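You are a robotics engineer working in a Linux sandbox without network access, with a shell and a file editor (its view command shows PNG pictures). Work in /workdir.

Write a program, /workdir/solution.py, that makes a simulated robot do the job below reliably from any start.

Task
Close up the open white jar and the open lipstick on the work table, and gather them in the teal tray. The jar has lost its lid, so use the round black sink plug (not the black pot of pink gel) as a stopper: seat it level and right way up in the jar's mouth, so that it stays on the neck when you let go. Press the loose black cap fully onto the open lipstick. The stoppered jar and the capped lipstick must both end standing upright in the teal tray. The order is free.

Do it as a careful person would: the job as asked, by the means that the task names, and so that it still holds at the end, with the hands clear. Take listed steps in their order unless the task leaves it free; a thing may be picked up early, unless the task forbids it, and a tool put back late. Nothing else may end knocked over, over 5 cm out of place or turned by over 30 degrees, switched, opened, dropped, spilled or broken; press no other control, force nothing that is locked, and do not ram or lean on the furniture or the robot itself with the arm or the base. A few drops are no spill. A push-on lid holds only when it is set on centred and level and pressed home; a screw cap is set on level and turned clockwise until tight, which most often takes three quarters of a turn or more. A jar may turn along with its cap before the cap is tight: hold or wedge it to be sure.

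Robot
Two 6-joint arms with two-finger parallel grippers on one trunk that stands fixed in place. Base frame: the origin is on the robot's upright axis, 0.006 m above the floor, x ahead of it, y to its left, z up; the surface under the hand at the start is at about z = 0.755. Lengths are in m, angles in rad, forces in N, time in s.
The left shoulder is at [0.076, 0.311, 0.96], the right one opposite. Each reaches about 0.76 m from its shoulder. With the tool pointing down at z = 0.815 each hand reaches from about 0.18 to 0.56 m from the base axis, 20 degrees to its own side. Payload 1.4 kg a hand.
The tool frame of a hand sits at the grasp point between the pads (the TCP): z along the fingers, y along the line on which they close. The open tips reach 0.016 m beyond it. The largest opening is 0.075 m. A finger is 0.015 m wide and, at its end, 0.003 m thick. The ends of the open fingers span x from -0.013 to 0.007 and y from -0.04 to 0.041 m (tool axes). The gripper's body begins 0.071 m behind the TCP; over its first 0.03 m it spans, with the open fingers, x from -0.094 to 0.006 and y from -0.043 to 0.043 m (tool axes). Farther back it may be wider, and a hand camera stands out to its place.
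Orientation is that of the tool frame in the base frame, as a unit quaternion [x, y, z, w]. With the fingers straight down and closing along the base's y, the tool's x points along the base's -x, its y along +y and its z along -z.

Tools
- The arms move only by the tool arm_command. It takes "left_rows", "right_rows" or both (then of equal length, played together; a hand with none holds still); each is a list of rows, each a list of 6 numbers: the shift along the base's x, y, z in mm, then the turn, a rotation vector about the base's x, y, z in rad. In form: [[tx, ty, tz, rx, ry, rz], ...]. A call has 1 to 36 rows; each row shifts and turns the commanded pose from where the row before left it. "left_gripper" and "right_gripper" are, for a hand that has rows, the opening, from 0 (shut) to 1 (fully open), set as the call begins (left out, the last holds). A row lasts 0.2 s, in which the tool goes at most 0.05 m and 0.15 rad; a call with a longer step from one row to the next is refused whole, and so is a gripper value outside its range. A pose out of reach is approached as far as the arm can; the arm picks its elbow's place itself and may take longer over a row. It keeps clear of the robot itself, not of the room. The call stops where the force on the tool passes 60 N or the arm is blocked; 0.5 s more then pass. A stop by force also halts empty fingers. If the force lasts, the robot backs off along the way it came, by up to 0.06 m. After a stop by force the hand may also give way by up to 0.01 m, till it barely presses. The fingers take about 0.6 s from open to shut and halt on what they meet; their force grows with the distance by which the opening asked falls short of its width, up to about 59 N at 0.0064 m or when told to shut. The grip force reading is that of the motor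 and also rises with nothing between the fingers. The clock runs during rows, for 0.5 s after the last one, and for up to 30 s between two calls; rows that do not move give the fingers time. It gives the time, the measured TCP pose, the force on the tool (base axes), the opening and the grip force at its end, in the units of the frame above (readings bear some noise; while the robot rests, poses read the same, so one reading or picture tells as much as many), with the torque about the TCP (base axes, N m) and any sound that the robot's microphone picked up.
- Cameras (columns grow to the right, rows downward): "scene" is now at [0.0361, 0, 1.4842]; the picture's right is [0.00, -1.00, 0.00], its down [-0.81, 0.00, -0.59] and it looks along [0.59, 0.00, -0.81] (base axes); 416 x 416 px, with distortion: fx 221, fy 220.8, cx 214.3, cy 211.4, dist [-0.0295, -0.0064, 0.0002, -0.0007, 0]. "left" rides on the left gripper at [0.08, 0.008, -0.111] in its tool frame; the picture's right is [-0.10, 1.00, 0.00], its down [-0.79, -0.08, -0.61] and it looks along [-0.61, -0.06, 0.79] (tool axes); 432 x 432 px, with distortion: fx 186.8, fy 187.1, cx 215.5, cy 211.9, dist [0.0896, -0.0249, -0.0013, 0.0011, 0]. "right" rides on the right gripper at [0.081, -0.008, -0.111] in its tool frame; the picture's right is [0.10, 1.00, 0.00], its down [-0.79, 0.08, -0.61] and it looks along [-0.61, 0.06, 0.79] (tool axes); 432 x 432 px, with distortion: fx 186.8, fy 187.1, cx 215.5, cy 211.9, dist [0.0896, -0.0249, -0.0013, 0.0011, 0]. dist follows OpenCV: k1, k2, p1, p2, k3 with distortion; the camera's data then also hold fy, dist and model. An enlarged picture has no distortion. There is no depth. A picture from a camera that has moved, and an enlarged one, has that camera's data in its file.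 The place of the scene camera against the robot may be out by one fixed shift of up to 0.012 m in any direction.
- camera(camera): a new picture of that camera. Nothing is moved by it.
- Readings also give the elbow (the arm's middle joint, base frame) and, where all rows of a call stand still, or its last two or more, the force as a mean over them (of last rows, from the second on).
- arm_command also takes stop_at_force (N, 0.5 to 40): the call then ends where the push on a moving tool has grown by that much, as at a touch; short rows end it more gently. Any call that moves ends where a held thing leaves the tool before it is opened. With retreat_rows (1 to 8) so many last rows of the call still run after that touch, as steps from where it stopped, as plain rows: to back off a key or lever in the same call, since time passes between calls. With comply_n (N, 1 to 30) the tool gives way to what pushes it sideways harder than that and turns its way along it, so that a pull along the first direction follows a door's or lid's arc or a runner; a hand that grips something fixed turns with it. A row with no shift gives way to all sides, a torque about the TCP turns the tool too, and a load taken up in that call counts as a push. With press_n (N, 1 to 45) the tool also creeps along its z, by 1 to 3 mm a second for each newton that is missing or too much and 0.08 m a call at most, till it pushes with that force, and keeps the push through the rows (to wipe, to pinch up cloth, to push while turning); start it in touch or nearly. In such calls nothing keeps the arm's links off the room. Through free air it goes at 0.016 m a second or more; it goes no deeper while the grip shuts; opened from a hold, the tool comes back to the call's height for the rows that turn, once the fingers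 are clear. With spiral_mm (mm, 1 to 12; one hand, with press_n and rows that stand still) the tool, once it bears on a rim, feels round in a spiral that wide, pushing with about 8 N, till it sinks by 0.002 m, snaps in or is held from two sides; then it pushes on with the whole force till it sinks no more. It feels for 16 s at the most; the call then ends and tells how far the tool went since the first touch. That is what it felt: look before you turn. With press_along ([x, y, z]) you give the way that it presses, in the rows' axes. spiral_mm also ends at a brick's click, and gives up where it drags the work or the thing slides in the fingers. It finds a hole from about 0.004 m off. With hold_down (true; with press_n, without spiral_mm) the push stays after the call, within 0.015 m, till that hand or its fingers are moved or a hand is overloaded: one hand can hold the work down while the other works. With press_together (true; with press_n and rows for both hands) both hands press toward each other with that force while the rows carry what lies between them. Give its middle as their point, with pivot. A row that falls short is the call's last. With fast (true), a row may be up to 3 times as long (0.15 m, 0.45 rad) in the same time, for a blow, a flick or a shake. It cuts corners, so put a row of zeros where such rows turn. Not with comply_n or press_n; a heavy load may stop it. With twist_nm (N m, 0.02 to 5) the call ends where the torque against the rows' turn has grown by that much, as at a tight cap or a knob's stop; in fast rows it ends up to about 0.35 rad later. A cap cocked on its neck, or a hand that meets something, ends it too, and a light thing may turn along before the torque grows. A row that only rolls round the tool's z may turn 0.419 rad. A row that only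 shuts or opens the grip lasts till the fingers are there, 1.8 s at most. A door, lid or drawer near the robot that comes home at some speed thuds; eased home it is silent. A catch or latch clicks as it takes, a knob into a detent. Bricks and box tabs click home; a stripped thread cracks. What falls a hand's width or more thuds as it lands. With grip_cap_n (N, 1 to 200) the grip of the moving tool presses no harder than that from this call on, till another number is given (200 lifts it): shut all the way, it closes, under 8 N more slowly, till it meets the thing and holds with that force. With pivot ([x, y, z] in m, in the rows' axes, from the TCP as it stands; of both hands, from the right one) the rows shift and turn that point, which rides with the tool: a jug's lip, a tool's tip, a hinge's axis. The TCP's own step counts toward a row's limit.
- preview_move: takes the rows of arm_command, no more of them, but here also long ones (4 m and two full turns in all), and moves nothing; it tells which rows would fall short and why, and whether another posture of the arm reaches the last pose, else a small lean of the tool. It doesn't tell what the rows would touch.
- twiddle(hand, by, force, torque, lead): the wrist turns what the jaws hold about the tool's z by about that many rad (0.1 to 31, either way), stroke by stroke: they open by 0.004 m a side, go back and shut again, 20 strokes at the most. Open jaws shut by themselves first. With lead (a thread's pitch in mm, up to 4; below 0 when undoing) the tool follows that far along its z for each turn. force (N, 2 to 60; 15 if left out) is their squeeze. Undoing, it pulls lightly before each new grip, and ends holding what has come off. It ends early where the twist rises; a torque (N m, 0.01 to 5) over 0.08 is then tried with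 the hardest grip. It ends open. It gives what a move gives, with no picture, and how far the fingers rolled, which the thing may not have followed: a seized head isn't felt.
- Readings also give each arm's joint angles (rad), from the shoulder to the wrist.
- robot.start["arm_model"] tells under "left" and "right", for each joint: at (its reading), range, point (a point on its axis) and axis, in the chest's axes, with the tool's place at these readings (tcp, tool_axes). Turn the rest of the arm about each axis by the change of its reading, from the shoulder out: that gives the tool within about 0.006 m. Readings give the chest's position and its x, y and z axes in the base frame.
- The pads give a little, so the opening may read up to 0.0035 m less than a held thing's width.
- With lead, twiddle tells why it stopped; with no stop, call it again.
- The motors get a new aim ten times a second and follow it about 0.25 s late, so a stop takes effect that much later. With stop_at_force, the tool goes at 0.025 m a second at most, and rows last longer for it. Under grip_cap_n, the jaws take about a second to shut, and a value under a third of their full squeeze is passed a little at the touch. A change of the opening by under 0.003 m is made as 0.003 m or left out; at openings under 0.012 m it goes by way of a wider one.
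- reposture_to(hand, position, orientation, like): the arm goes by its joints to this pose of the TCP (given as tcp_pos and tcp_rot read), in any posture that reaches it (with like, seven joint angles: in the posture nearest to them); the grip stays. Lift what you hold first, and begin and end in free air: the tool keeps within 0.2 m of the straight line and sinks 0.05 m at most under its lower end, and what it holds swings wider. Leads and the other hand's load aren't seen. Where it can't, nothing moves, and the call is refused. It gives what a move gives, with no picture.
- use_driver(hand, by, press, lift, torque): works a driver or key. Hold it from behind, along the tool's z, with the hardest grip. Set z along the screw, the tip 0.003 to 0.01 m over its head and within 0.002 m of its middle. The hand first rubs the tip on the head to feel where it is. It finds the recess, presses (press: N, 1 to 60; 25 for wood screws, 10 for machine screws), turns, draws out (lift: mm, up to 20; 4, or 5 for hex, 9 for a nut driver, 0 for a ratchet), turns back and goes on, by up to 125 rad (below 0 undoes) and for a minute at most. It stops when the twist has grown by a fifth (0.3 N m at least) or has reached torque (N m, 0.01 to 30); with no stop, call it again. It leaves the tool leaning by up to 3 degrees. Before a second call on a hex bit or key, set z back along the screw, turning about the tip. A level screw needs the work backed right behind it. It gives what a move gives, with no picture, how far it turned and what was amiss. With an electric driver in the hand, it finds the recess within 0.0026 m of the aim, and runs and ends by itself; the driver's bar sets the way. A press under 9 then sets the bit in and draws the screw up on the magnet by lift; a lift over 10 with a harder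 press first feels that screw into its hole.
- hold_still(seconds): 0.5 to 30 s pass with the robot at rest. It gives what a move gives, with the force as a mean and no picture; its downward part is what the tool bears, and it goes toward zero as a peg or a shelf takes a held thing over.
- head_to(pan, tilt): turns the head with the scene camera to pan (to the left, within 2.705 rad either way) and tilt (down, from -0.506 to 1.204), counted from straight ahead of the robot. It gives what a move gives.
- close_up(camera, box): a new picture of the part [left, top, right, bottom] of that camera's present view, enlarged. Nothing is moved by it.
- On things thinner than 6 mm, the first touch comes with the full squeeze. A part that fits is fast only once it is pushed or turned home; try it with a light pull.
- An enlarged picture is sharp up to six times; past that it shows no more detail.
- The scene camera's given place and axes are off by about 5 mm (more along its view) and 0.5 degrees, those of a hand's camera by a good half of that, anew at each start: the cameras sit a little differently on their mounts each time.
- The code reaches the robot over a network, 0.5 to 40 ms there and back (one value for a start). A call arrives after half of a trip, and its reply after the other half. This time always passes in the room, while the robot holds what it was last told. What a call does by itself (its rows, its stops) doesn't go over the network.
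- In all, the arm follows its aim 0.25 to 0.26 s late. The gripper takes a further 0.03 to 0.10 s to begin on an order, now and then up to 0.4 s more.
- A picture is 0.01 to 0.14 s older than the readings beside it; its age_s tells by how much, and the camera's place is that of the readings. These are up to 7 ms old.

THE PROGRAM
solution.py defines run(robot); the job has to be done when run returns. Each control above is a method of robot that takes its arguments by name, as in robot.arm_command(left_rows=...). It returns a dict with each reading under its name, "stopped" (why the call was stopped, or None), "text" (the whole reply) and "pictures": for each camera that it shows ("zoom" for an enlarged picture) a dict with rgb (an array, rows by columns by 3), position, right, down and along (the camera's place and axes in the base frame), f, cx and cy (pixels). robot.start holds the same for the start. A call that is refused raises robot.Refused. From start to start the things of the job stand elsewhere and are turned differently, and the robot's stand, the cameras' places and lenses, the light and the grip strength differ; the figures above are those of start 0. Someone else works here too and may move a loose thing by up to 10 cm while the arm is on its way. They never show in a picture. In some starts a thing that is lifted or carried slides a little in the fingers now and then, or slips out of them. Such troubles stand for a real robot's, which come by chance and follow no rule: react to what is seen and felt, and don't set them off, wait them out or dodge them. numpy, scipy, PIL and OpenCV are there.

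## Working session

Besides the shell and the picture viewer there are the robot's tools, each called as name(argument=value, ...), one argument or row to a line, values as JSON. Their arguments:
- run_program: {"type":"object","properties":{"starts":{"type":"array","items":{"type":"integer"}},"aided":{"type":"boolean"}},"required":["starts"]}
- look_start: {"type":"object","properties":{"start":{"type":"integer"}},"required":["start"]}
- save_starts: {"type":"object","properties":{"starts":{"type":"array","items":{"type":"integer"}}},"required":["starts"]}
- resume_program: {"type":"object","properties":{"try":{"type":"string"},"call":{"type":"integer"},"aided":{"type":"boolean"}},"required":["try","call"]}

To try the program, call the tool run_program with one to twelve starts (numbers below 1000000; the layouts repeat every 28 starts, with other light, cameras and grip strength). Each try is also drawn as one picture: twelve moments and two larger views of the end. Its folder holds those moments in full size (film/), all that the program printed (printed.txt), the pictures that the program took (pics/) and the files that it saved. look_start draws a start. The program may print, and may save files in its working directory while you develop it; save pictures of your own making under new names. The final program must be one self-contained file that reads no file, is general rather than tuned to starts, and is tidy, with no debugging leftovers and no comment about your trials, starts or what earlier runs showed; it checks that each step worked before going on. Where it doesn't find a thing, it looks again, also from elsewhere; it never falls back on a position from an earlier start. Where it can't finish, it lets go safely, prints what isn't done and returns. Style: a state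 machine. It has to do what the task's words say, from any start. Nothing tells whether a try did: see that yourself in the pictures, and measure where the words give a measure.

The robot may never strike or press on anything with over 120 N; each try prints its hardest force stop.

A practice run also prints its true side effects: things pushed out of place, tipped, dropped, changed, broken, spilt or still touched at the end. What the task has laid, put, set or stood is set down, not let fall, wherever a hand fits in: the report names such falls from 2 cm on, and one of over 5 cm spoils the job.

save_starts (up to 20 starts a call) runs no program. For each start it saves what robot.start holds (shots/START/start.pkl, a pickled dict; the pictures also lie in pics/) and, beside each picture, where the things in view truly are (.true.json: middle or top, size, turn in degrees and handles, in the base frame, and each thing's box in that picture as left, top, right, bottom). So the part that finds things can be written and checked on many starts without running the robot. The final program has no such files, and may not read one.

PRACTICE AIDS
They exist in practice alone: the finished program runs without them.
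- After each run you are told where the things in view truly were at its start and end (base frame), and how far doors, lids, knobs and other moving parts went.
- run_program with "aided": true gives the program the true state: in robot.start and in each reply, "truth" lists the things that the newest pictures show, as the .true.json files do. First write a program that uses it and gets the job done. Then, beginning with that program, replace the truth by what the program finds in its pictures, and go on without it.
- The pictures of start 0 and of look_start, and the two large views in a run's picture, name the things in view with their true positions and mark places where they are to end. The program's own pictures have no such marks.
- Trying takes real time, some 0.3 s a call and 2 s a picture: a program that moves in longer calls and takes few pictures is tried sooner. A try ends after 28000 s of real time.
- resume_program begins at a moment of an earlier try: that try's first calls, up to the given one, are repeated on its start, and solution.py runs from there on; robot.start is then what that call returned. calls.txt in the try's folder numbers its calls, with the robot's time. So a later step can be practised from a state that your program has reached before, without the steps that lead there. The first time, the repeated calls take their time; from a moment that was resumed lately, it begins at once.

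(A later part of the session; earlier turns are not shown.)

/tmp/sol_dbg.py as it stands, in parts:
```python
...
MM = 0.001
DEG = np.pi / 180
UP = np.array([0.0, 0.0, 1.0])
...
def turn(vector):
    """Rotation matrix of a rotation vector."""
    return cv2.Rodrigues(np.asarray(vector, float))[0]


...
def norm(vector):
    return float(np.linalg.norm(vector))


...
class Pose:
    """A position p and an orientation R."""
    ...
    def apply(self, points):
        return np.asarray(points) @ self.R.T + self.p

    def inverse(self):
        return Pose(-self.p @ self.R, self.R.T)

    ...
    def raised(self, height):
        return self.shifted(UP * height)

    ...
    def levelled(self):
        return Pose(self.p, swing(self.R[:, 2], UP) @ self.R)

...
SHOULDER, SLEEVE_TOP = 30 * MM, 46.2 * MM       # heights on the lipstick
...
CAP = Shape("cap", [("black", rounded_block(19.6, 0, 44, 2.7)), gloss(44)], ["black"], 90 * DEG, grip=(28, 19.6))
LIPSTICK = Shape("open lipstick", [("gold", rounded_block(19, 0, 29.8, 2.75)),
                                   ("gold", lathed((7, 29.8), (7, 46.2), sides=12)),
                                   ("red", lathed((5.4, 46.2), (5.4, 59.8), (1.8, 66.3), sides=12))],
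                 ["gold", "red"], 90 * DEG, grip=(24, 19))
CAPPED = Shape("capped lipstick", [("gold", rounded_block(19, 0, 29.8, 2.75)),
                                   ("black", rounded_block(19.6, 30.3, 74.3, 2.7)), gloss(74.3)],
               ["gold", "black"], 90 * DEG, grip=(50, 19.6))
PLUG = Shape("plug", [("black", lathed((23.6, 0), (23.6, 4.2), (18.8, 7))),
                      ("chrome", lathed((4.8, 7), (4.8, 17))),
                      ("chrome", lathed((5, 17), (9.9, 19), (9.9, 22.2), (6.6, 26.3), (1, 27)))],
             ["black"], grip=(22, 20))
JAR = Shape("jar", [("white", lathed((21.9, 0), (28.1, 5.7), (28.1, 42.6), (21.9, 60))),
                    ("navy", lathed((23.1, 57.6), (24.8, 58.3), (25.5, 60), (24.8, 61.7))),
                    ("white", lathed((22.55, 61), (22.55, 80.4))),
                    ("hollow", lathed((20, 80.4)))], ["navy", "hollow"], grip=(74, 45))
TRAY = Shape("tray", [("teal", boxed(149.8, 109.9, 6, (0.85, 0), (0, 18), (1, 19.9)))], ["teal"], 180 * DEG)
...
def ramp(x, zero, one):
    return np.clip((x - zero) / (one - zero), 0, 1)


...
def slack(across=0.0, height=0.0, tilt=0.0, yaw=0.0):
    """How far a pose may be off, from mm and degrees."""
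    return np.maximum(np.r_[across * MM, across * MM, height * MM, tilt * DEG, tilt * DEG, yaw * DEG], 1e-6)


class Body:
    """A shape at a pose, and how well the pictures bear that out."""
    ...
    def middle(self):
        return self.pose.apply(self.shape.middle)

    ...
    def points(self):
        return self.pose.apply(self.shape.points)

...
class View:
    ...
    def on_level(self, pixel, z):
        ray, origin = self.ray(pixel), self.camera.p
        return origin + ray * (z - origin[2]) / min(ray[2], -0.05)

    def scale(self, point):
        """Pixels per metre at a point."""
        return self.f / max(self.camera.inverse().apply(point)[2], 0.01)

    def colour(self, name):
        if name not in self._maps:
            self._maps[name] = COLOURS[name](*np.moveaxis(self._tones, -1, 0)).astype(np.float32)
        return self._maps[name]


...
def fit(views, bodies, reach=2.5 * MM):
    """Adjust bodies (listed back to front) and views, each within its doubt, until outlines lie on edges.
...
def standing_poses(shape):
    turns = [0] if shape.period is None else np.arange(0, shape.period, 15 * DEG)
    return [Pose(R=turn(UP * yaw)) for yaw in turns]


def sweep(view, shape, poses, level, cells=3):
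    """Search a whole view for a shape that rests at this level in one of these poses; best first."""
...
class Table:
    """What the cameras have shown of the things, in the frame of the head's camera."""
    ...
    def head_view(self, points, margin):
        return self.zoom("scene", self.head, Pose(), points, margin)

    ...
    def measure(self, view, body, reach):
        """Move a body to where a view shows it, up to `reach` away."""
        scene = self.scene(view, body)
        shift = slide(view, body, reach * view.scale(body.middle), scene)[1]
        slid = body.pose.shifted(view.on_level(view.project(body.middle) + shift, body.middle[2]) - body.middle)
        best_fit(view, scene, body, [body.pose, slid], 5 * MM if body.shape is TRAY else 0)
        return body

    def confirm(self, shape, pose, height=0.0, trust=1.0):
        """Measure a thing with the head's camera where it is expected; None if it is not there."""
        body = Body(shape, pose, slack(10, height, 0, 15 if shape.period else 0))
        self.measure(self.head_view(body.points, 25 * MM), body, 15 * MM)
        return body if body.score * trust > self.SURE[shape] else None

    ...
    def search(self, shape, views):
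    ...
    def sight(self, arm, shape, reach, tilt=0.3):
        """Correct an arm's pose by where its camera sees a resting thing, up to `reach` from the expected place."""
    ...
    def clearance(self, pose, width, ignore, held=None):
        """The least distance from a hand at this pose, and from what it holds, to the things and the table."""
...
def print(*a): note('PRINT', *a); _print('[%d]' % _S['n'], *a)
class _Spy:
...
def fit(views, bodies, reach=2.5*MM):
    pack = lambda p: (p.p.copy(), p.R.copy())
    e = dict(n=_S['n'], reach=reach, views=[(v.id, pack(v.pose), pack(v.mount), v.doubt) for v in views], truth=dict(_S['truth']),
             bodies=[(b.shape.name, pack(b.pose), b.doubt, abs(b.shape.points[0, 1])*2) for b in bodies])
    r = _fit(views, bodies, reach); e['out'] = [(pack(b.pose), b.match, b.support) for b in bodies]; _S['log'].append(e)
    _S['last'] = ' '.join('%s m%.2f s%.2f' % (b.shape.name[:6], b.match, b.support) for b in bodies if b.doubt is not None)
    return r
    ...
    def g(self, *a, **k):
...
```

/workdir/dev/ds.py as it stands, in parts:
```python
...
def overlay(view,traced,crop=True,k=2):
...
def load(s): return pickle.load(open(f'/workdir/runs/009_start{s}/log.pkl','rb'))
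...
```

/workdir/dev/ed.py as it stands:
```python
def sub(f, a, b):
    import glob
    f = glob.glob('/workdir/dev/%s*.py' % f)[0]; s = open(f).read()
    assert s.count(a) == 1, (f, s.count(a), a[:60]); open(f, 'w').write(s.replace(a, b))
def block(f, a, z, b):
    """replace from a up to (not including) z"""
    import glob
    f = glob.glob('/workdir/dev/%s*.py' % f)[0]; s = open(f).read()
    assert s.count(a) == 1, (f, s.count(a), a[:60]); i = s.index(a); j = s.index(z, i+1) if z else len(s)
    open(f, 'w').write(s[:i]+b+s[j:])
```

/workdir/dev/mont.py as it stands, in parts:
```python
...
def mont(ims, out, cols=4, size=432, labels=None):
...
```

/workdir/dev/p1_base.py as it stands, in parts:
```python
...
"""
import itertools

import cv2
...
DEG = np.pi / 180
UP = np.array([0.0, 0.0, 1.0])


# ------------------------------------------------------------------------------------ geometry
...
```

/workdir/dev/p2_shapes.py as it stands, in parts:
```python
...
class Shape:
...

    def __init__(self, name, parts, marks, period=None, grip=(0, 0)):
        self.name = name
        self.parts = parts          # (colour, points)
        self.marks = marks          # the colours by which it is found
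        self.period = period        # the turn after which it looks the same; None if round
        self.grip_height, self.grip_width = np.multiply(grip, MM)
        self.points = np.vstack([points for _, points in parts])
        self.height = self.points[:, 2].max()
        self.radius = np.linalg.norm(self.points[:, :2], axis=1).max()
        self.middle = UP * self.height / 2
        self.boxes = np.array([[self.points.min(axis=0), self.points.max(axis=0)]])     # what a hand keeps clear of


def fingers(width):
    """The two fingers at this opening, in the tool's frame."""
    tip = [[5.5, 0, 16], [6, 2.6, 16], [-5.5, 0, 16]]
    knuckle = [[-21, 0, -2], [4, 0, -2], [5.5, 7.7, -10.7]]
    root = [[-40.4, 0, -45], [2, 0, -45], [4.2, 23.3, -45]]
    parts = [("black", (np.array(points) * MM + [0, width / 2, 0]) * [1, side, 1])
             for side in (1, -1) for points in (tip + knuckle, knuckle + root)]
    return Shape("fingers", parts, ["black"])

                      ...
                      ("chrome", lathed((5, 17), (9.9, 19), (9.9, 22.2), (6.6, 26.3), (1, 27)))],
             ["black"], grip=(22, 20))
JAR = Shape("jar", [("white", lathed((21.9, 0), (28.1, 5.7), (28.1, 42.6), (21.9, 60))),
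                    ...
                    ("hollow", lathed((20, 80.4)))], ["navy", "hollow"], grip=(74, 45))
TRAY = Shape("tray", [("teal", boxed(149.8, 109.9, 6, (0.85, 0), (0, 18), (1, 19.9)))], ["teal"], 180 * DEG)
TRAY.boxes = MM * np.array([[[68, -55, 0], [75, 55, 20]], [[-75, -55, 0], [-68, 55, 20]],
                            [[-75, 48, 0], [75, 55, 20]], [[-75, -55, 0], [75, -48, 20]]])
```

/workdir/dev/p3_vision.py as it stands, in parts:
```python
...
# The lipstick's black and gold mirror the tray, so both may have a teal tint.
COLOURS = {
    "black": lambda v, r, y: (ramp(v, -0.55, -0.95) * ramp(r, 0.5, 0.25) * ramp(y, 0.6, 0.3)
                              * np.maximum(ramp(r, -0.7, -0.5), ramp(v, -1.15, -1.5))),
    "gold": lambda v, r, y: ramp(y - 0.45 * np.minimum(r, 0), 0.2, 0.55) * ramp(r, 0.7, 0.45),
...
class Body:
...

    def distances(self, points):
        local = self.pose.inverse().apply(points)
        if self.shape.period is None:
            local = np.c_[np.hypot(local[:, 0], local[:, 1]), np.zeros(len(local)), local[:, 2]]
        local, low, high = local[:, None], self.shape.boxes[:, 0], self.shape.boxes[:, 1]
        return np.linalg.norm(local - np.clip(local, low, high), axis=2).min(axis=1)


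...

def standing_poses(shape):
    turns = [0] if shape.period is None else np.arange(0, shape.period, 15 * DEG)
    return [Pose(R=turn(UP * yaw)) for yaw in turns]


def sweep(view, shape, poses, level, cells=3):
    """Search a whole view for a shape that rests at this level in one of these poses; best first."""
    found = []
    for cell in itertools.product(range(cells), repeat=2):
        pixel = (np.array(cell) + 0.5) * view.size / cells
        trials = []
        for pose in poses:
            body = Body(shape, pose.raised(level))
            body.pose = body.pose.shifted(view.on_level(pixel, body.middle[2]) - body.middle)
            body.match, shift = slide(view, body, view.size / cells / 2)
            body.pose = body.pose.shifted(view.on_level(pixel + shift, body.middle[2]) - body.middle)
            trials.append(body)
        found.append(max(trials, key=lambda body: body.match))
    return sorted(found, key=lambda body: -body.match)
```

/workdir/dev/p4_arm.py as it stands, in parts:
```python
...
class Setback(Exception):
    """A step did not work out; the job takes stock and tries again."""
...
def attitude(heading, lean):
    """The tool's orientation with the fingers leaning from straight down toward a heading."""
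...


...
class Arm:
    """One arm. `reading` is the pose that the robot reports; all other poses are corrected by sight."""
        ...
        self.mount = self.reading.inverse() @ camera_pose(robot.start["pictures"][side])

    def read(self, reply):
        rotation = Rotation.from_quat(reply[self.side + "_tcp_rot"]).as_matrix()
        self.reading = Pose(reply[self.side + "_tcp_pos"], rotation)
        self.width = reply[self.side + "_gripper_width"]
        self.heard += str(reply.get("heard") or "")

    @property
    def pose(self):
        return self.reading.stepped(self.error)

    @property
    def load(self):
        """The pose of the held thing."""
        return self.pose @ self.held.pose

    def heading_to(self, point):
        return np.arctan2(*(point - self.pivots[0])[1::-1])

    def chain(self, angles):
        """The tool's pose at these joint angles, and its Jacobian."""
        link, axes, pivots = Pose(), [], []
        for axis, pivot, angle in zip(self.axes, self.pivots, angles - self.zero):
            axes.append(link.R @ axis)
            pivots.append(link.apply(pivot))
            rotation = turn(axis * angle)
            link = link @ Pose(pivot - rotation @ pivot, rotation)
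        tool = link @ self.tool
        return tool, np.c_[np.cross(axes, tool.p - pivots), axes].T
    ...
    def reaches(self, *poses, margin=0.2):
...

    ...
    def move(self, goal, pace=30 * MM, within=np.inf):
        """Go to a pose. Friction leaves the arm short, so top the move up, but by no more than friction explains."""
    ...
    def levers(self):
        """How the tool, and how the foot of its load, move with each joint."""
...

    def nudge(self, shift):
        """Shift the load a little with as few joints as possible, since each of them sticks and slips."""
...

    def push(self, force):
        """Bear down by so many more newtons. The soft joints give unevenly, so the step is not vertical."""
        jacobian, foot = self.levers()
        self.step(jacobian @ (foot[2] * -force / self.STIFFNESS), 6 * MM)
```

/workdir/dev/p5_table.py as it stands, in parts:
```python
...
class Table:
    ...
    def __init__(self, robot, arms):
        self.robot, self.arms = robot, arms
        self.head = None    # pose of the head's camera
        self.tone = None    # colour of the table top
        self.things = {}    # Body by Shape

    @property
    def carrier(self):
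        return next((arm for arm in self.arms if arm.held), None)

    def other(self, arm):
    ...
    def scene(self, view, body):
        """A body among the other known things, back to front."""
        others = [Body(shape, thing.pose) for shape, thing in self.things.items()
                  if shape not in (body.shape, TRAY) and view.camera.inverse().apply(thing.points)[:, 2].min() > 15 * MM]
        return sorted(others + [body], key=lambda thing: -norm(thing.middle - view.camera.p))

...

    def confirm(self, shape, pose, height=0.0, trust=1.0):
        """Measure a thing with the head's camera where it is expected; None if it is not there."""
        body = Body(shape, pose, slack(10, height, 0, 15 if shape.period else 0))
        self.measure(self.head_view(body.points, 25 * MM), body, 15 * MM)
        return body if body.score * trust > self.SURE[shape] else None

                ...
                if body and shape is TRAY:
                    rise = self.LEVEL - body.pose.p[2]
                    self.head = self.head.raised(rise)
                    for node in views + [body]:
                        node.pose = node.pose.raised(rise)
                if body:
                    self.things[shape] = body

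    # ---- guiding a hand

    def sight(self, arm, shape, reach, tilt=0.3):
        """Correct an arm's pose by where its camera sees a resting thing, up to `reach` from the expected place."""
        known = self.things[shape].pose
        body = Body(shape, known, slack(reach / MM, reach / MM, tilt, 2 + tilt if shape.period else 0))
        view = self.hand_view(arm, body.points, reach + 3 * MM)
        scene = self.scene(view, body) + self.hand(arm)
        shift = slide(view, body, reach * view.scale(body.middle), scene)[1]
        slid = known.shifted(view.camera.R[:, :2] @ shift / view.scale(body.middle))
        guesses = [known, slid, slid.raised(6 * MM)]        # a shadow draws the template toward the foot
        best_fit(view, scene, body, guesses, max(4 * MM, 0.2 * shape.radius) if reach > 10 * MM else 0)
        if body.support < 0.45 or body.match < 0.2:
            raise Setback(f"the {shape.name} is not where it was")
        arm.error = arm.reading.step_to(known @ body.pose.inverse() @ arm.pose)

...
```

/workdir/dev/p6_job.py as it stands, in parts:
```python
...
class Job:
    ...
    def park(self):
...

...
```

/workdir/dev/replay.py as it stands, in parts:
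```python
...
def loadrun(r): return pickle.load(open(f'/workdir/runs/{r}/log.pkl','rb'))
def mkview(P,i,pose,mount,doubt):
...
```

View /tmp/m.png

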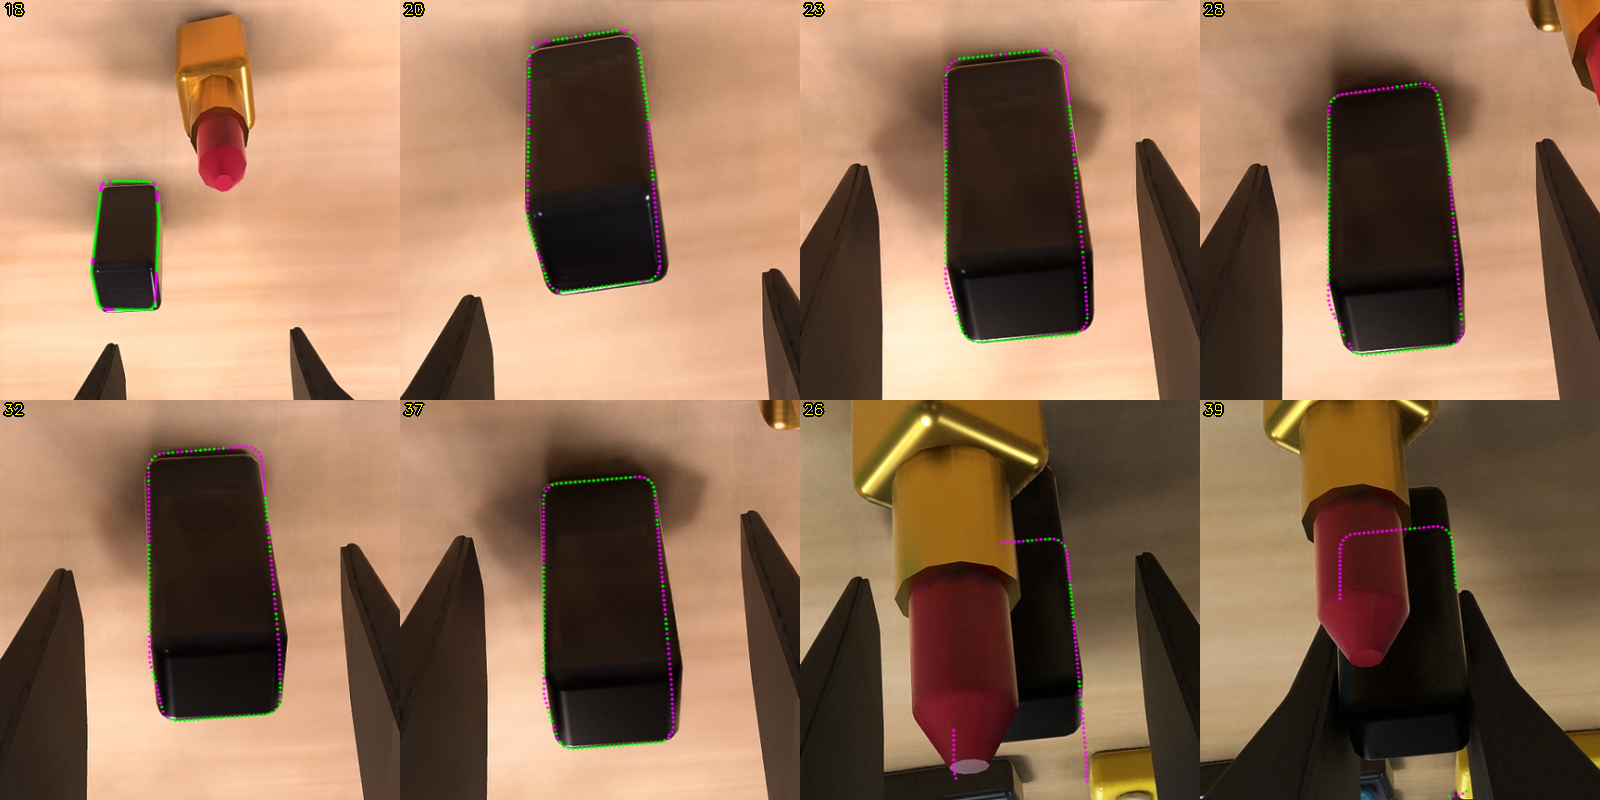

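```bash
cd /workdir && cat > dev/land.py <<'E'
"""landing statistics of the cap on the sleeve: land.py PREFIX..."""
import sys,glob,re,numpy as np
ok=[];bad=[];n=[]
for d in sum([sorted(glob.glob('/workdir/runs/%s_start*'%a)) for a in sys.argv[1:]],[]):
    H=[];on=False;lip=None;steps=0;hops=0;lips=[]
    for l in open(d+'/notes.txt'):
        w=l.split()
        m=re.search(r'lip (-?\d+) (-?\d+) (\d+)',l)
        if m and w[1]=='true': lip=np.array(m.groups(),float); lips+=[lip]*on
        if 'ERRAND cap ' in l: on=True; H=[]; lips=[lip]; r=lip[:2]-[76,311 if 'left' in l else -311]; sl=(960-lip[2]-13)/np.linalg.norm(r); r/=np.linalg.norm(r)
        if not on: continue
        if w[1]=='lower':
            v=np.array(re.search(r'\[(.*?)\]',l).group(1).split(),float); H.append((v[:2]@r,r[0]*v[1]-r[1]*v[0],-v[2],float(w[-2]))); steps+=1
        if w[1]=='hop' or 'thread_cap over' in l:
            A=[h for h in H if h[2]>0.6]
            if A:
                h=A[-1]; (bad if w[1]=='hop' else ok).append('%.1f,%.1f@%.0f'%(h[0]+sl*h[2],h[1],h[2])+('>%.1f,%.1f'%H[-1][:2] if w[1]=='hop' and H[-1][2]<0.6 else ''))
            hops+=w[1]=='hop'
            if w[1]!='hop': on=False; n.append('%s:%d/%d d%.0f t%.0f'%(d.split('start')[-1],steps,hops,np.linalg.norm(lips[-1]-lips[0]),H[-1][3]))
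            H=[]
print('OK ',' '.join(ok)); print('BAD',' '.join(bad)); print('steps/hops',' | '.join(n))
E
python3 dev/land.py 021 026
```

```text
OK  0.3,-0.2@2 0.5,-0.4@2 -0.5,-0.9@1 -0.2,0.2@2 -0.8,-0.4@1 0.1,-0.0@1 0.8,0.6@1 -0.5,0.4@2 -0.0,-0.4@2 0.2,-0.1@3 0.6,0.4@4 0.0,-0.5@3 0.5,-0.3@5 1.1,0.5@2 -0.3,0.5@1 1.0,-0.5@2 0.6,-0.1@2 0.2,-0.4@1 0.1,-0.3@3 -0.6,-0.2@1 -0.2,0.2@1
BAD 2.0,0.3@2 0.4,0.2@3>1.0,0.4 -0.2,0.2@2 0.9,0.5@1 -2.1,0.1@2 1.3,-0.7@1 0.9,1.1@2 2.1,0.1@2 2.1,-0.4@1 -1.0,-1.0@1 -2.4,-0.2@2 1.9,0.5@1 -0.4,-0.3@4>0.3,-0.1 -0.1,0.1@2>-0.0,0.1 0.3,-0.0@2>-0.5,0.0 -0.4,-0.6@1>0.0,-0.4 0.6,0.2@2 0.6,0.1@1 -0.5,0.6@1>-0.7,0.5 -0.1,-0.3@2 -1.1,-0.4@1 0.8,0.1@2>1.4,0.4 -0.5,1.0@2>-0.7,0.6 1.6,-0.6@1 -2.0,0.8@1 -0.1,-0.2@4>1.0,-0.7 0.2,-1.0@2>-0.6,-0.5 -1.3,-0.9@1 1.0,0.4@1>0.7,0.3 1.4,-0.1@1>0.9,0.1 0.3,0.4@2>0.0,0.4 0.7,-0.1@2>-0.3,-0.0 1.9,-1.0@3>-1.5,1.3 0.5,0.9@1 -0.1,-0.5@2>-0.2,-0.8 1.7,0.0@2 0.7,-0.0@4>1.2,1.1 1.5,0.2@2
steps/hops 10:31/0 d1 t0 | 11:97/6 d1 t2 | 13:37/1 d0 t0 | 13:65/1 d1 t1 | 14:29/1 d5 t0 | 15:13/0 d1 t2 | 16:42/4 d3 t1 | 17:22/0 d1 t2 | 18:22/0 d0 t0 | 19:71/6 d29 t10 | 9:22/1 d4 t3 | 0:32/0 d1 t0 | 20:53/2 d2 t0 | 21:29/2 d5 t1 | 22:15/0 d0 t0 | 23:44/4 d1 t3 | 24:14/0 d1 t1 | 25:84/7 d30 t11 | 26:35/2 d1 t1 | 6:26/1 d1 t1 | 7:19/1 d0 t0
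```

```bash
cd /workdir && cat dev/ds.py | head -40; cat > /tmp/c.py <<'E'
import sys; sys.path.insert(0,'/workdir/dev')
from ds import *
class R: start=pickle.load(open('/workdir/shots/9/start.pkl','rb'))
arms=[Arm(R,s) for s in('left','right')]; T=Table(R,arms)
print(arms[0].limits.T)
for shape,h in((CAP,.0098),(JAR,.028)):
  for xy in((.36,.05),(.45,.18),(.5,0)):
    out=''
    for yaw in range(0,360,15):
        Rr=turn(UP*yaw*DEG)@turn([0,np.pi/2,0]); P=Pose(np.r_[xy,T.LEVEL+h]-Rr@shape.middle,Rr); c='.'
        for arm in arms:
          for hd in(yaw,yaw+180):
            for lean in range(-70,71,5):
                A=attitude(hd*DEG,lean*DEG); g=Pose(P.apply(UP*shape.grip_height)-A@Arm.PAD,A); hold=P.inverse()@g
                if hold.R[2,2]>0 or T.clearance(g,.05,[])<.008 or not arm.reaches(g,g.raised(.1),margin=.1): continue
                for y2 in range(0,360,30):
                    e=Pose(np.r_[xy,T.LEVEL],turn(UP*y2*DEG))@hold
                    if T.clearance(e,.05,[])>.008 and arm.reaches(e,e.raised(.1),margin=.1): c=arm.side[0] if lean<0 else arm.side[0].upper(); break
        out+=c
    print(shape.name,xy,out)
E
export OMP_NUM_THREADS=1; python3 /tmp/c.py
```

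```text
import sys,glob,pickle,time
sys.path.insert(0,'/workdir/dev')
from mont import mont
for f in sorted(glob.glob('/workdir/dev/p[0-9]_*.py')): exec(compile(open(f).read(),f,'exec'))
np.set_printoptions(precision=2,suppress=True,linewidth=200)
SH={'lipstick':LIPSTICK,'lipstick cap':CAP,'plug':PLUG,'nail remover jar':JAR,'sorting tray':TRAY}
def campose(p): return Pose(p['position'],Rotation.from_matrix(np.c_[p['right'],p['down'],p['along']]).as_matrix())
def tpose(t): return Pose([*t['centre'][:2],t['foot_top_z'][0]],turn(UP*t['yaw']*DEG))
def overlay(view,traced,crop=True,k=2):
    im=cv2.resize(view.rgb.astype(np.uint8)[...,::-1].copy(),None,fx=k,fy=k,interpolation=cv2.INTER_CUBIC); P=[]
    for (v,b),e in traced.items():
        if v is not view or not len(e.local): continue
        g,t=e.misses(1.5); px=(view.project(b.pose.apply(e.local))+0.5)*k-0.5; P.append(px)
        for p,gg,tt in zip(px,g,t): cv2.circle(im,tuple(np.round(p*8).astype(int)),8,(0,255,0) if abs(gg)<1 and tt>.15 else (255,0,255),-1,cv2.LINE_AA,3)
    if crop and P:
        P=np.vstack(P); c=(P.min(0)+P.max(0))/2; h=np.ptp(P,axis=0).max()/2+15
        im=cv2.getRectSubPix(im,(int(2*h),int(2*h)),tuple(np.round(c)))
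    return im
STARTS=(1,2,3,4,5,7,8,11,12,17,21,27)
def load(s): return pickle.load(open(f'/workdir/runs/009_start{s}/log.pkl','rb'))
def handfit(s,n,shape=None):
    T,L=load(s); tab=table_tone([r for t,r in L if t=='survey'][1]['pictures']['zoom']['rgb'])
    r=[r for t,r in L if t=='hand '+n]
    if not r: return None
    r=r[0]; h=r['hand']; pic=r['pictures']['zoom']; tcp=Pose(r['state'][h+'_tcp_pos'],Rotation.from_quat(r['state'][h+'_tcp_rot']).as_matrix())
    v=View(pic,tcp,tcp.inverse()@campose(pic),slack(0,0,4,0),tab)
    b=Body(shape or SH[n],tpose(T[n]),slack(10,10,0,10))
    m,sh=slide(v,b,150); z=v.camera.inverse().apply(b.middle)[2]
    b.pose=b.pose.shifted(v.camera.p+v.ray(v.project(b.middle)+sh)*z-b.middle)
    tr=fit([v],[b]); return v,b,tr,tcp,T[n],m
[[-2.58 -1.54  0.5  -1.54  0.03 -2.06]
 [ 3.02  2.06  3.05  1.54  3.11  2.06]]
cap (0.36, 0.05) ...LLLLLLLRRRRRRRRRRRR..
cap (0.45, 0.18) .....LLLLLLLLLLLLL......
cap (0.5, 0) .....LLLLLRRRRRRRRRR....
jar (0.36, 0.05) ...LLLLLLRRRRRRRRRRRRR..
jar (0.45, 0.18) ....LLLLLLLLLLLLLL......
jar (0.5, 0) .....LLLLLRRRRRRRRRR....
```

```bash
cd /workdir && cp -r dev /tmp/dev_026 && cat > /tmp/e.py <<'E'
import sys; sys.path.insert(0,'/workdir/dev')
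from ed import *
sub('p1','import itertools\n','import contextlib\nimport functools\nimport itertools\n')
sub('p1','''    @property
    def yaw(self):
        level = self.levelled().R
        return float(np.arctan2(level[1, 0], level[0, 0]))
''','''    @property
    def lying(self):
        return abs(self.R[2, 2]) < 0.9

    @property
    def yaw(self):
        """The compass direction of the x axis, or of the z axis if that is lying."""
        return float(np.arctan2(*self.R[1::-1, 2 if self.lying else 0]))
''')
# shapes
sub('p2','period=None, grip=(0, 0)):','period=None, grip=(0, 0), rests=(0, 90)):')
sub('p2','''        self.grip_height,''','''        self.rests = np.radians(rests)      # the tilts at which it can rest on the table
        self.grip_height,''')
sub('p2','''["black"], grip=(22, 20))''','''["black"], grip=(22, 20), rests=(0, 127))''')
sub('p2','''["teal"], 180 * DEG)''','''["teal"], 180 * DEG, rests=(0,))''')
sub('p2','''[[-75, -55, 0], [75, -48, 20]]])
''','''[[-75, -55, 0], [75, -48, 20]]])

# The lids, what they go on, and the heights at which they can come to sit there.
PERCHES = {CAP: (LIPSTICK, [SHOULDER, SLEEVE_TOP]), PLUG: (JAR, [JAR.height])}

''')
sub('p2','''     # what a hand keeps clear of
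''','''     # what a hand keeps clear of

    def resting(self, tilt, yaws=None):
        """Poses in which it rests on z = 0 at this tilt, with its middle above the origin."""
        if yaws is None:
            yaws = COMPASS if tilt else COMPASS[COMPASS < (self.period or DEG)]
        for yaw in yaws:
            rotation = turn(UP * yaw) @ turn([0, tilt, 0])
            pose = Pose(-rotation @ self.middle, rotation)
            yield pose.raised(-pose.apply(self.points)[:, 2].min())
''')
sub('p1','''UP = np.array([0.0, 0.0, 1.0])
''','''UP = np.array([0.0, 0.0, 1.0])
COMPASS = np.arange(0, 360, 15) * DEG
''')
# vision
block('p3','def standing_poses(shape):','def sweep','')
sub('p3','''def sweep(view, shape, poses, level, cells=3):
    """Search a whole view for a shape that rests at this level in one of these poses; best first."""''','''def sweep(view, shape, tilt, level, cells=3):
    """Search a whole view for a shape that rests at this tilt and level; best first."""''')
sub('p3','for pose in poses:','for pose in shape.resting(tilt):')
sub('p3','''    def distances(self, points):''','''    def within(self, across, height, tilt, yaw):
        """Set the doubt, in mm and degrees. A round thing that stands upright shows no turn."""
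        self.doubt = slack(across, height, tilt, yaw if self.shape.period or self.pose.lying else 0)
        return self

    def distances(self, points):''')
# arm
sub('p4','''    def push(self, force):''','''    @property
    def arc(self):
        """How the load moves when the shoulder alone raises it by one unit."""
        arc = self.levers()[1][:, 1]
        return arc / arc[2]

    def ease_up(self, height):
        """Raise the load by the shoulder alone. In a straight move the other joints start first and drag it."""
        start = self.load.p[2]
        for _ in range(14):
            if self.load.p[2] < start + height:
                self.nudge(self.arc * 3 * MM)

    def push(self, force):''')
# table
sub('p5','''        self.things = {}    # Body by Shape

    @property
    def carrier(self):
        return next((arm for arm in self.arms if arm.held), None)
''','''        self.things = {}    # Body by Shape, where last seen
        self.missing = set()    # the shapes that the latest look did not find

    def pose_of(self, shape):
        """The pose of a thing; None stands for the table itself."""
        if shape in self.missing:
            raise Setback(f"cannot find the {shape.name}")
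        return self.things[shape].pose if shape else Pose()
''')
sub('p5','''                  if shape not in (body.shape, TRAY) and view''','''                  if shape not in (body.shape, TRAY, *self.missing)
                  and view''')
block('p5','    def confirm(self','    # ---- guiding a hand','''    def confirm(self, look, shape, pose, trust=1.0):
        """Measure a thing in a close view of where it is expected; None if it is not there."""
        body = Body(shape, pose).within(10, 0 if self.things else 15, 0, 15)
        self.measure(look(body.points, 25 * MM), body, 15 * MM)
        return body if body.score * trust > self.SURE[shape] else None

    def revisit(self, shape):
        """Look for a thing where it was last seen, and for a lid also on what it belongs to."""
        if shape in self.things and (body := self.confirm(self.head_view, shape, self.things[shape].pose, 1.6)):
            return body
        vessel, heights = PERCHES.get(shape, (None, []))
        for height in heights if vessel in self.things else []:
            perch = self.things[vessel].pose @ Pose(UP * height)
            body = self.confirm(self.head_view, shape, perch, 1.3)
            if body and norm(body.pose.p - perch.p) < 0.4 * vessel.radius:
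                return body
        return None

    def lookouts(self):
        """Cameras with their views of the table: the head's, the head's closer and wider, then each hand's."""
        look = self.head_view
        yield look, [look([[0.435, y, self.LEVEL]], 0.22) for y in (0.22, 0, -0.22)]
        yield look, [look([[x, y, self.LEVEL]], 0.17) for x in (0.33, 0.58) for y in np.linspace(-0.5, 0.5, 5)]
        for arm in self.arms:
            arm.move(Pose([0.4, 0.3 * arm.sign, self.LEVEL + 0.2], attitude(-75 * DEG * arm.sign, 10 * DEG)))
            if TRAY not in self.missing:
                with contextlib.suppress(Setback):
                    self.sight(arm, TRAY, 70 * MM, tilt=4)
            look = functools.partial(self.hand_view, arm)
            yield look, [look([[0.45, y * arm.sign, self.LEVEL]], 0.17) for y in (0.2, 0, -0.25)]
            arm.park()

    def search(self, shape, look, views):
        found = []
        for view, tilt in itertools.product(views, shape.rests):
            for body in sweep(view, shape, tilt, self.LEVEL)[:3]:
                found.append(self.measure(view, body.within(10, 0 if self.things else 15, 0, 10), 5 * MM))
        found.sort(key=lambda body: -body.score)
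        found = [self.confirm(look, shape, body.pose) for body in found[:4] if body.score > 0.7 * self.SURE[shape]]
        return max(filter(None, found), key=lambda body: body.score, default=None)

    def enter(self, shape, body):
        if body:
            self.things[shape] = body
            self.missing.discard(shape)
        else:
            self.missing.add(shape)

    def take_stock(self, shapes, effort=None):
        """Look for each of these things where it is likely to be, and if need be from so many lookouts."""
        for shape in reversed(shapes):
            self.enter(shape, self.revisit(shape))
        lookouts = itertools.islice(self.lookouts(), effort)
        while self.missing.intersection(shapes) and (lookout := next(lookouts, None)):
            look, views = lookout
            for shape in [shape for shape in shapes if shape in self.missing]:
                body = self.search(shape, look, views)
                if body and not self.things:        # the first find tells how high the head is above the table
                    rise = self.LEVEL - body.points[:, 2].min()
                    self.head = self.head.raised(rise)
                    for node in views + [body]:
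                        node.pose = node.pose.raised(rise)
                self.enter(shape, body)

    def bare_spots(self, near, radius):
        """Points on the table around which the head sees only wood, the nearest first."""
        view = self.head_view([near], 0.18)
        room = cv2.distanceTransform(np.uint8(view.colour("wood") > 0.5), cv2.DIST_L2, 3) / view.scale(near)
        pixels = np.argwhere(room[::12, ::12] > radius)[:, ::-1] * 12
        return sorted((view.on_level(pixel, self.LEVEL) for pixel in pixels), key=lambda spot: norm(spot - near))

''')
sub('p5','''Body(shape, known, slack(reach / MM, reach / MM, tilt, 2 + tilt if shape.period else 0))''','''Body(shape, known).within(reach / MM, reach / MM, tilt, 2 + tilt)''')
sub('p3','''COLOURS = {
''','''COLOURS = {
    "wood": lambda v, r, y: ramp(np.maximum(abs(r), abs(y)), 0.2, 0.1) * ramp(v, -0.8, -0.6),
''')
E
python3 /tmp/e.py; cat > dev/det.py <<'E'
"""first-survey views of logged runs: best score of each shape/tilt at and away from the true place"""
import sys; sys.path.insert(0,'/workdir/dev')
from replay import *
KEY={LIPSTICK:'lip',CAP:'cap',PLUG:'plug',JAR:'jar',CAPPED:None}
ims=[];lab=[];W=[]
for d in sum([sorted(glob.glob('/workdir/runs/%s_start*'%a)) for a in sys.argv[2:]],[]):
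    L,P=loadrun(d.split('/')[-1]); V={}; tr=[e for e in L if len(e['truth'])==5][0]['truth']
    for e in L:
        if e['n']<=13 and e['views'][0][0] in(6,7,8): V[e['views'][0][0]]=e['views'][0]
    V=[mkview(P,*v) for v in V.values()]; T=Table(None,[]); o=d.split('start')[-1].rjust(2); t0=time.time()
    W.append(np.hstack([V[1].rgb[...,::-1],np.dstack([V[1].colour('wood')>.5]*3)*255]).astype(np.uint8))
    for shape,k in KEY.items():
        o+=' | '+shape.name[:4]
        for tilt in shape.rests:
            F=[(T.measure(v,b.within(10,0,0,10),.005),v) for v in V for b in sweep(v,shape,tilt,T.LEVEL)[:3]]
            at=lambda b:k and norm(b.middle[:2]*1000-tr[k][:2])<35
            b,v=max([f for f in F if not at(f[0])],key=lambda f:f[0].score)
            o+=' %2.0f/%2.0f'%(100*max([0]+[b.score for b,v in F if at(b)]),100*b.score)
            if b.score>.8*T.SURE[shape]: ims.append((b.score/T.SURE[shape],overlay(v,fit([v],[b]),True,3),'%s %s %d %.2f'%(o[:2],shape.name[:6],tilt/DEG,b.score)))
    print(o,'%.0fs'%(time.time()-t0),flush=True)
ims.sort(key=lambda x:-x[0]); ims=ims[:24]
mont([i[1] for i in ims],'/tmp/m%s.png'%sys.argv[1],8,180,[i[2] for i in ims])
cv2.imwrite('/tmp/w%s.png'%sys.argv[1],np.vstack([np.hstack([cv2.resize(w,(500,250),interpolation=cv2.INTER_AREA) for w in W[i:i+3]]) for i in(0,3,6)]))
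E
export OMP_NUM_THREADS=1; python3 dev/det.py a 021 > /tmp/a.txt 2>&1 & python3 dev/det.py b 026; wait; cat /tmp/a.txt
```

```text
 0 | open 70/ 3 23/ 9 | cap 79/32 32/43 | plug 92/36 43/31 | jar 39/ 5  0/19 | capp  0/ 6  0/18 6s
20 | open 68/ 2 23/ 9 | cap 83/31 46/43 | plug 90/38 45/51 | jar 56/ 5  0/18 | capp  0/10  0/17 6s
21 | open 76/ 8 19/10 | cap 78/23 40/42 | plug 91/35 56/37 | jar 30/ 4  0/16 | capp  0/ 6  0/16 6s
22 | open 68/15 29/ 8 | cap 79/25 38/47 | plug 88/36 44/41 | jar 35/ 5  0/20 | capp  0/ 9  0/17 6s
23 | open 64/ 8 26/15 | cap 75/33 56/42 | plug 94/37 46/46 | jar 54/ 7 17/22 | capp  0/17  0/35 6s
24 | open 67/ 3 24/ 9 | cap 86/28 31/54 | plug 94/39 74/48 | jar 40/ 5  0/27 | capp  0/12  0/15 6s
25 | open 72/ 6 24/15 | cap 82/28 55/43 | plug 88/29 39/36 | jar 31/ 5  0/22 | capp  0/ 6  0/18 6s
26 | open 66/11 20/11 | cap 80/27 43/45 | plug 93/34 76/47 | jar 46/ 5  0/18 | capp  0/ 9  0/17 6s
 6 | open 66/ 6 16/ 9 | cap 81/28 33/45 | plug 87/54 43/37 | jar 49/ 5  0/21 | capp  0/ 7  0/20 6s
 7 | open 61/11 22/13 | cap 57/26 47/36 | plug 90/43 45/46 | jar 39/ 5  0/25 | capp  0/13  0/33 6s
10 | open 69/ 7 26/10 | cap 84/30 53/45 | plug 95/41 77/41 | jar 55/ 7  0/20 | capp  0/11  0/18 6s
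11 | open 75/ 1 43/13 | cap 81/23 45/47 | plug 86/54 35/37 | jar 41/ 4  0/19 | capp  0/ 5  0/17 6s
13 | open 66/ 4 42/14 | cap 82/24 49/34 | plug 87/37 42/36 | jar 37/ 6  0/19 | capp  0/12  0/19 6s
14 | open 64/ 8 20/ 7 | cap 71/31 50/42 | plug 87/53 41/37 | jar 37/ 5  0/22 | capp  0/ 8  0/16 6s
15 | open 70/ 5 18/13 | cap 83/31 34/36 | plug 94/37 78/35 | jar 25/ 5 14/22 | capp  0/ 8  0/15 6s
16 | open 67/17 25/12 | cap 80/27 43/27 | plug 92/38 76/28 | jar 48/ 6  0/19 | capp  0/ 9  0/18 6s
17 | open 61/ 8 15/13 | cap 78/25 48/42 | plug 89/31 43/50 | jar 28/ 5  0/18 | capp  0/ 5  0/17 6s
18 | open 66/ 3 41/14 | cap 78/25 49/36 | plug 91/33 42/44 | jar 50/ 6  0/19 | capp  0/ 9  0/17 6s
19 | open 62/ 4 31/12 | cap 79/29 34/43 | plug 89/33 78/28 | jar 26/ 6  0/27 | capp  0/ 8  0/15 6s
 9 | open 65/ 6 34/14 | cap 81/29 54/33 | plug 86/37 39/37 | jar 47/ 6  0/18 | capp  0/ 9  0/16 5s
```

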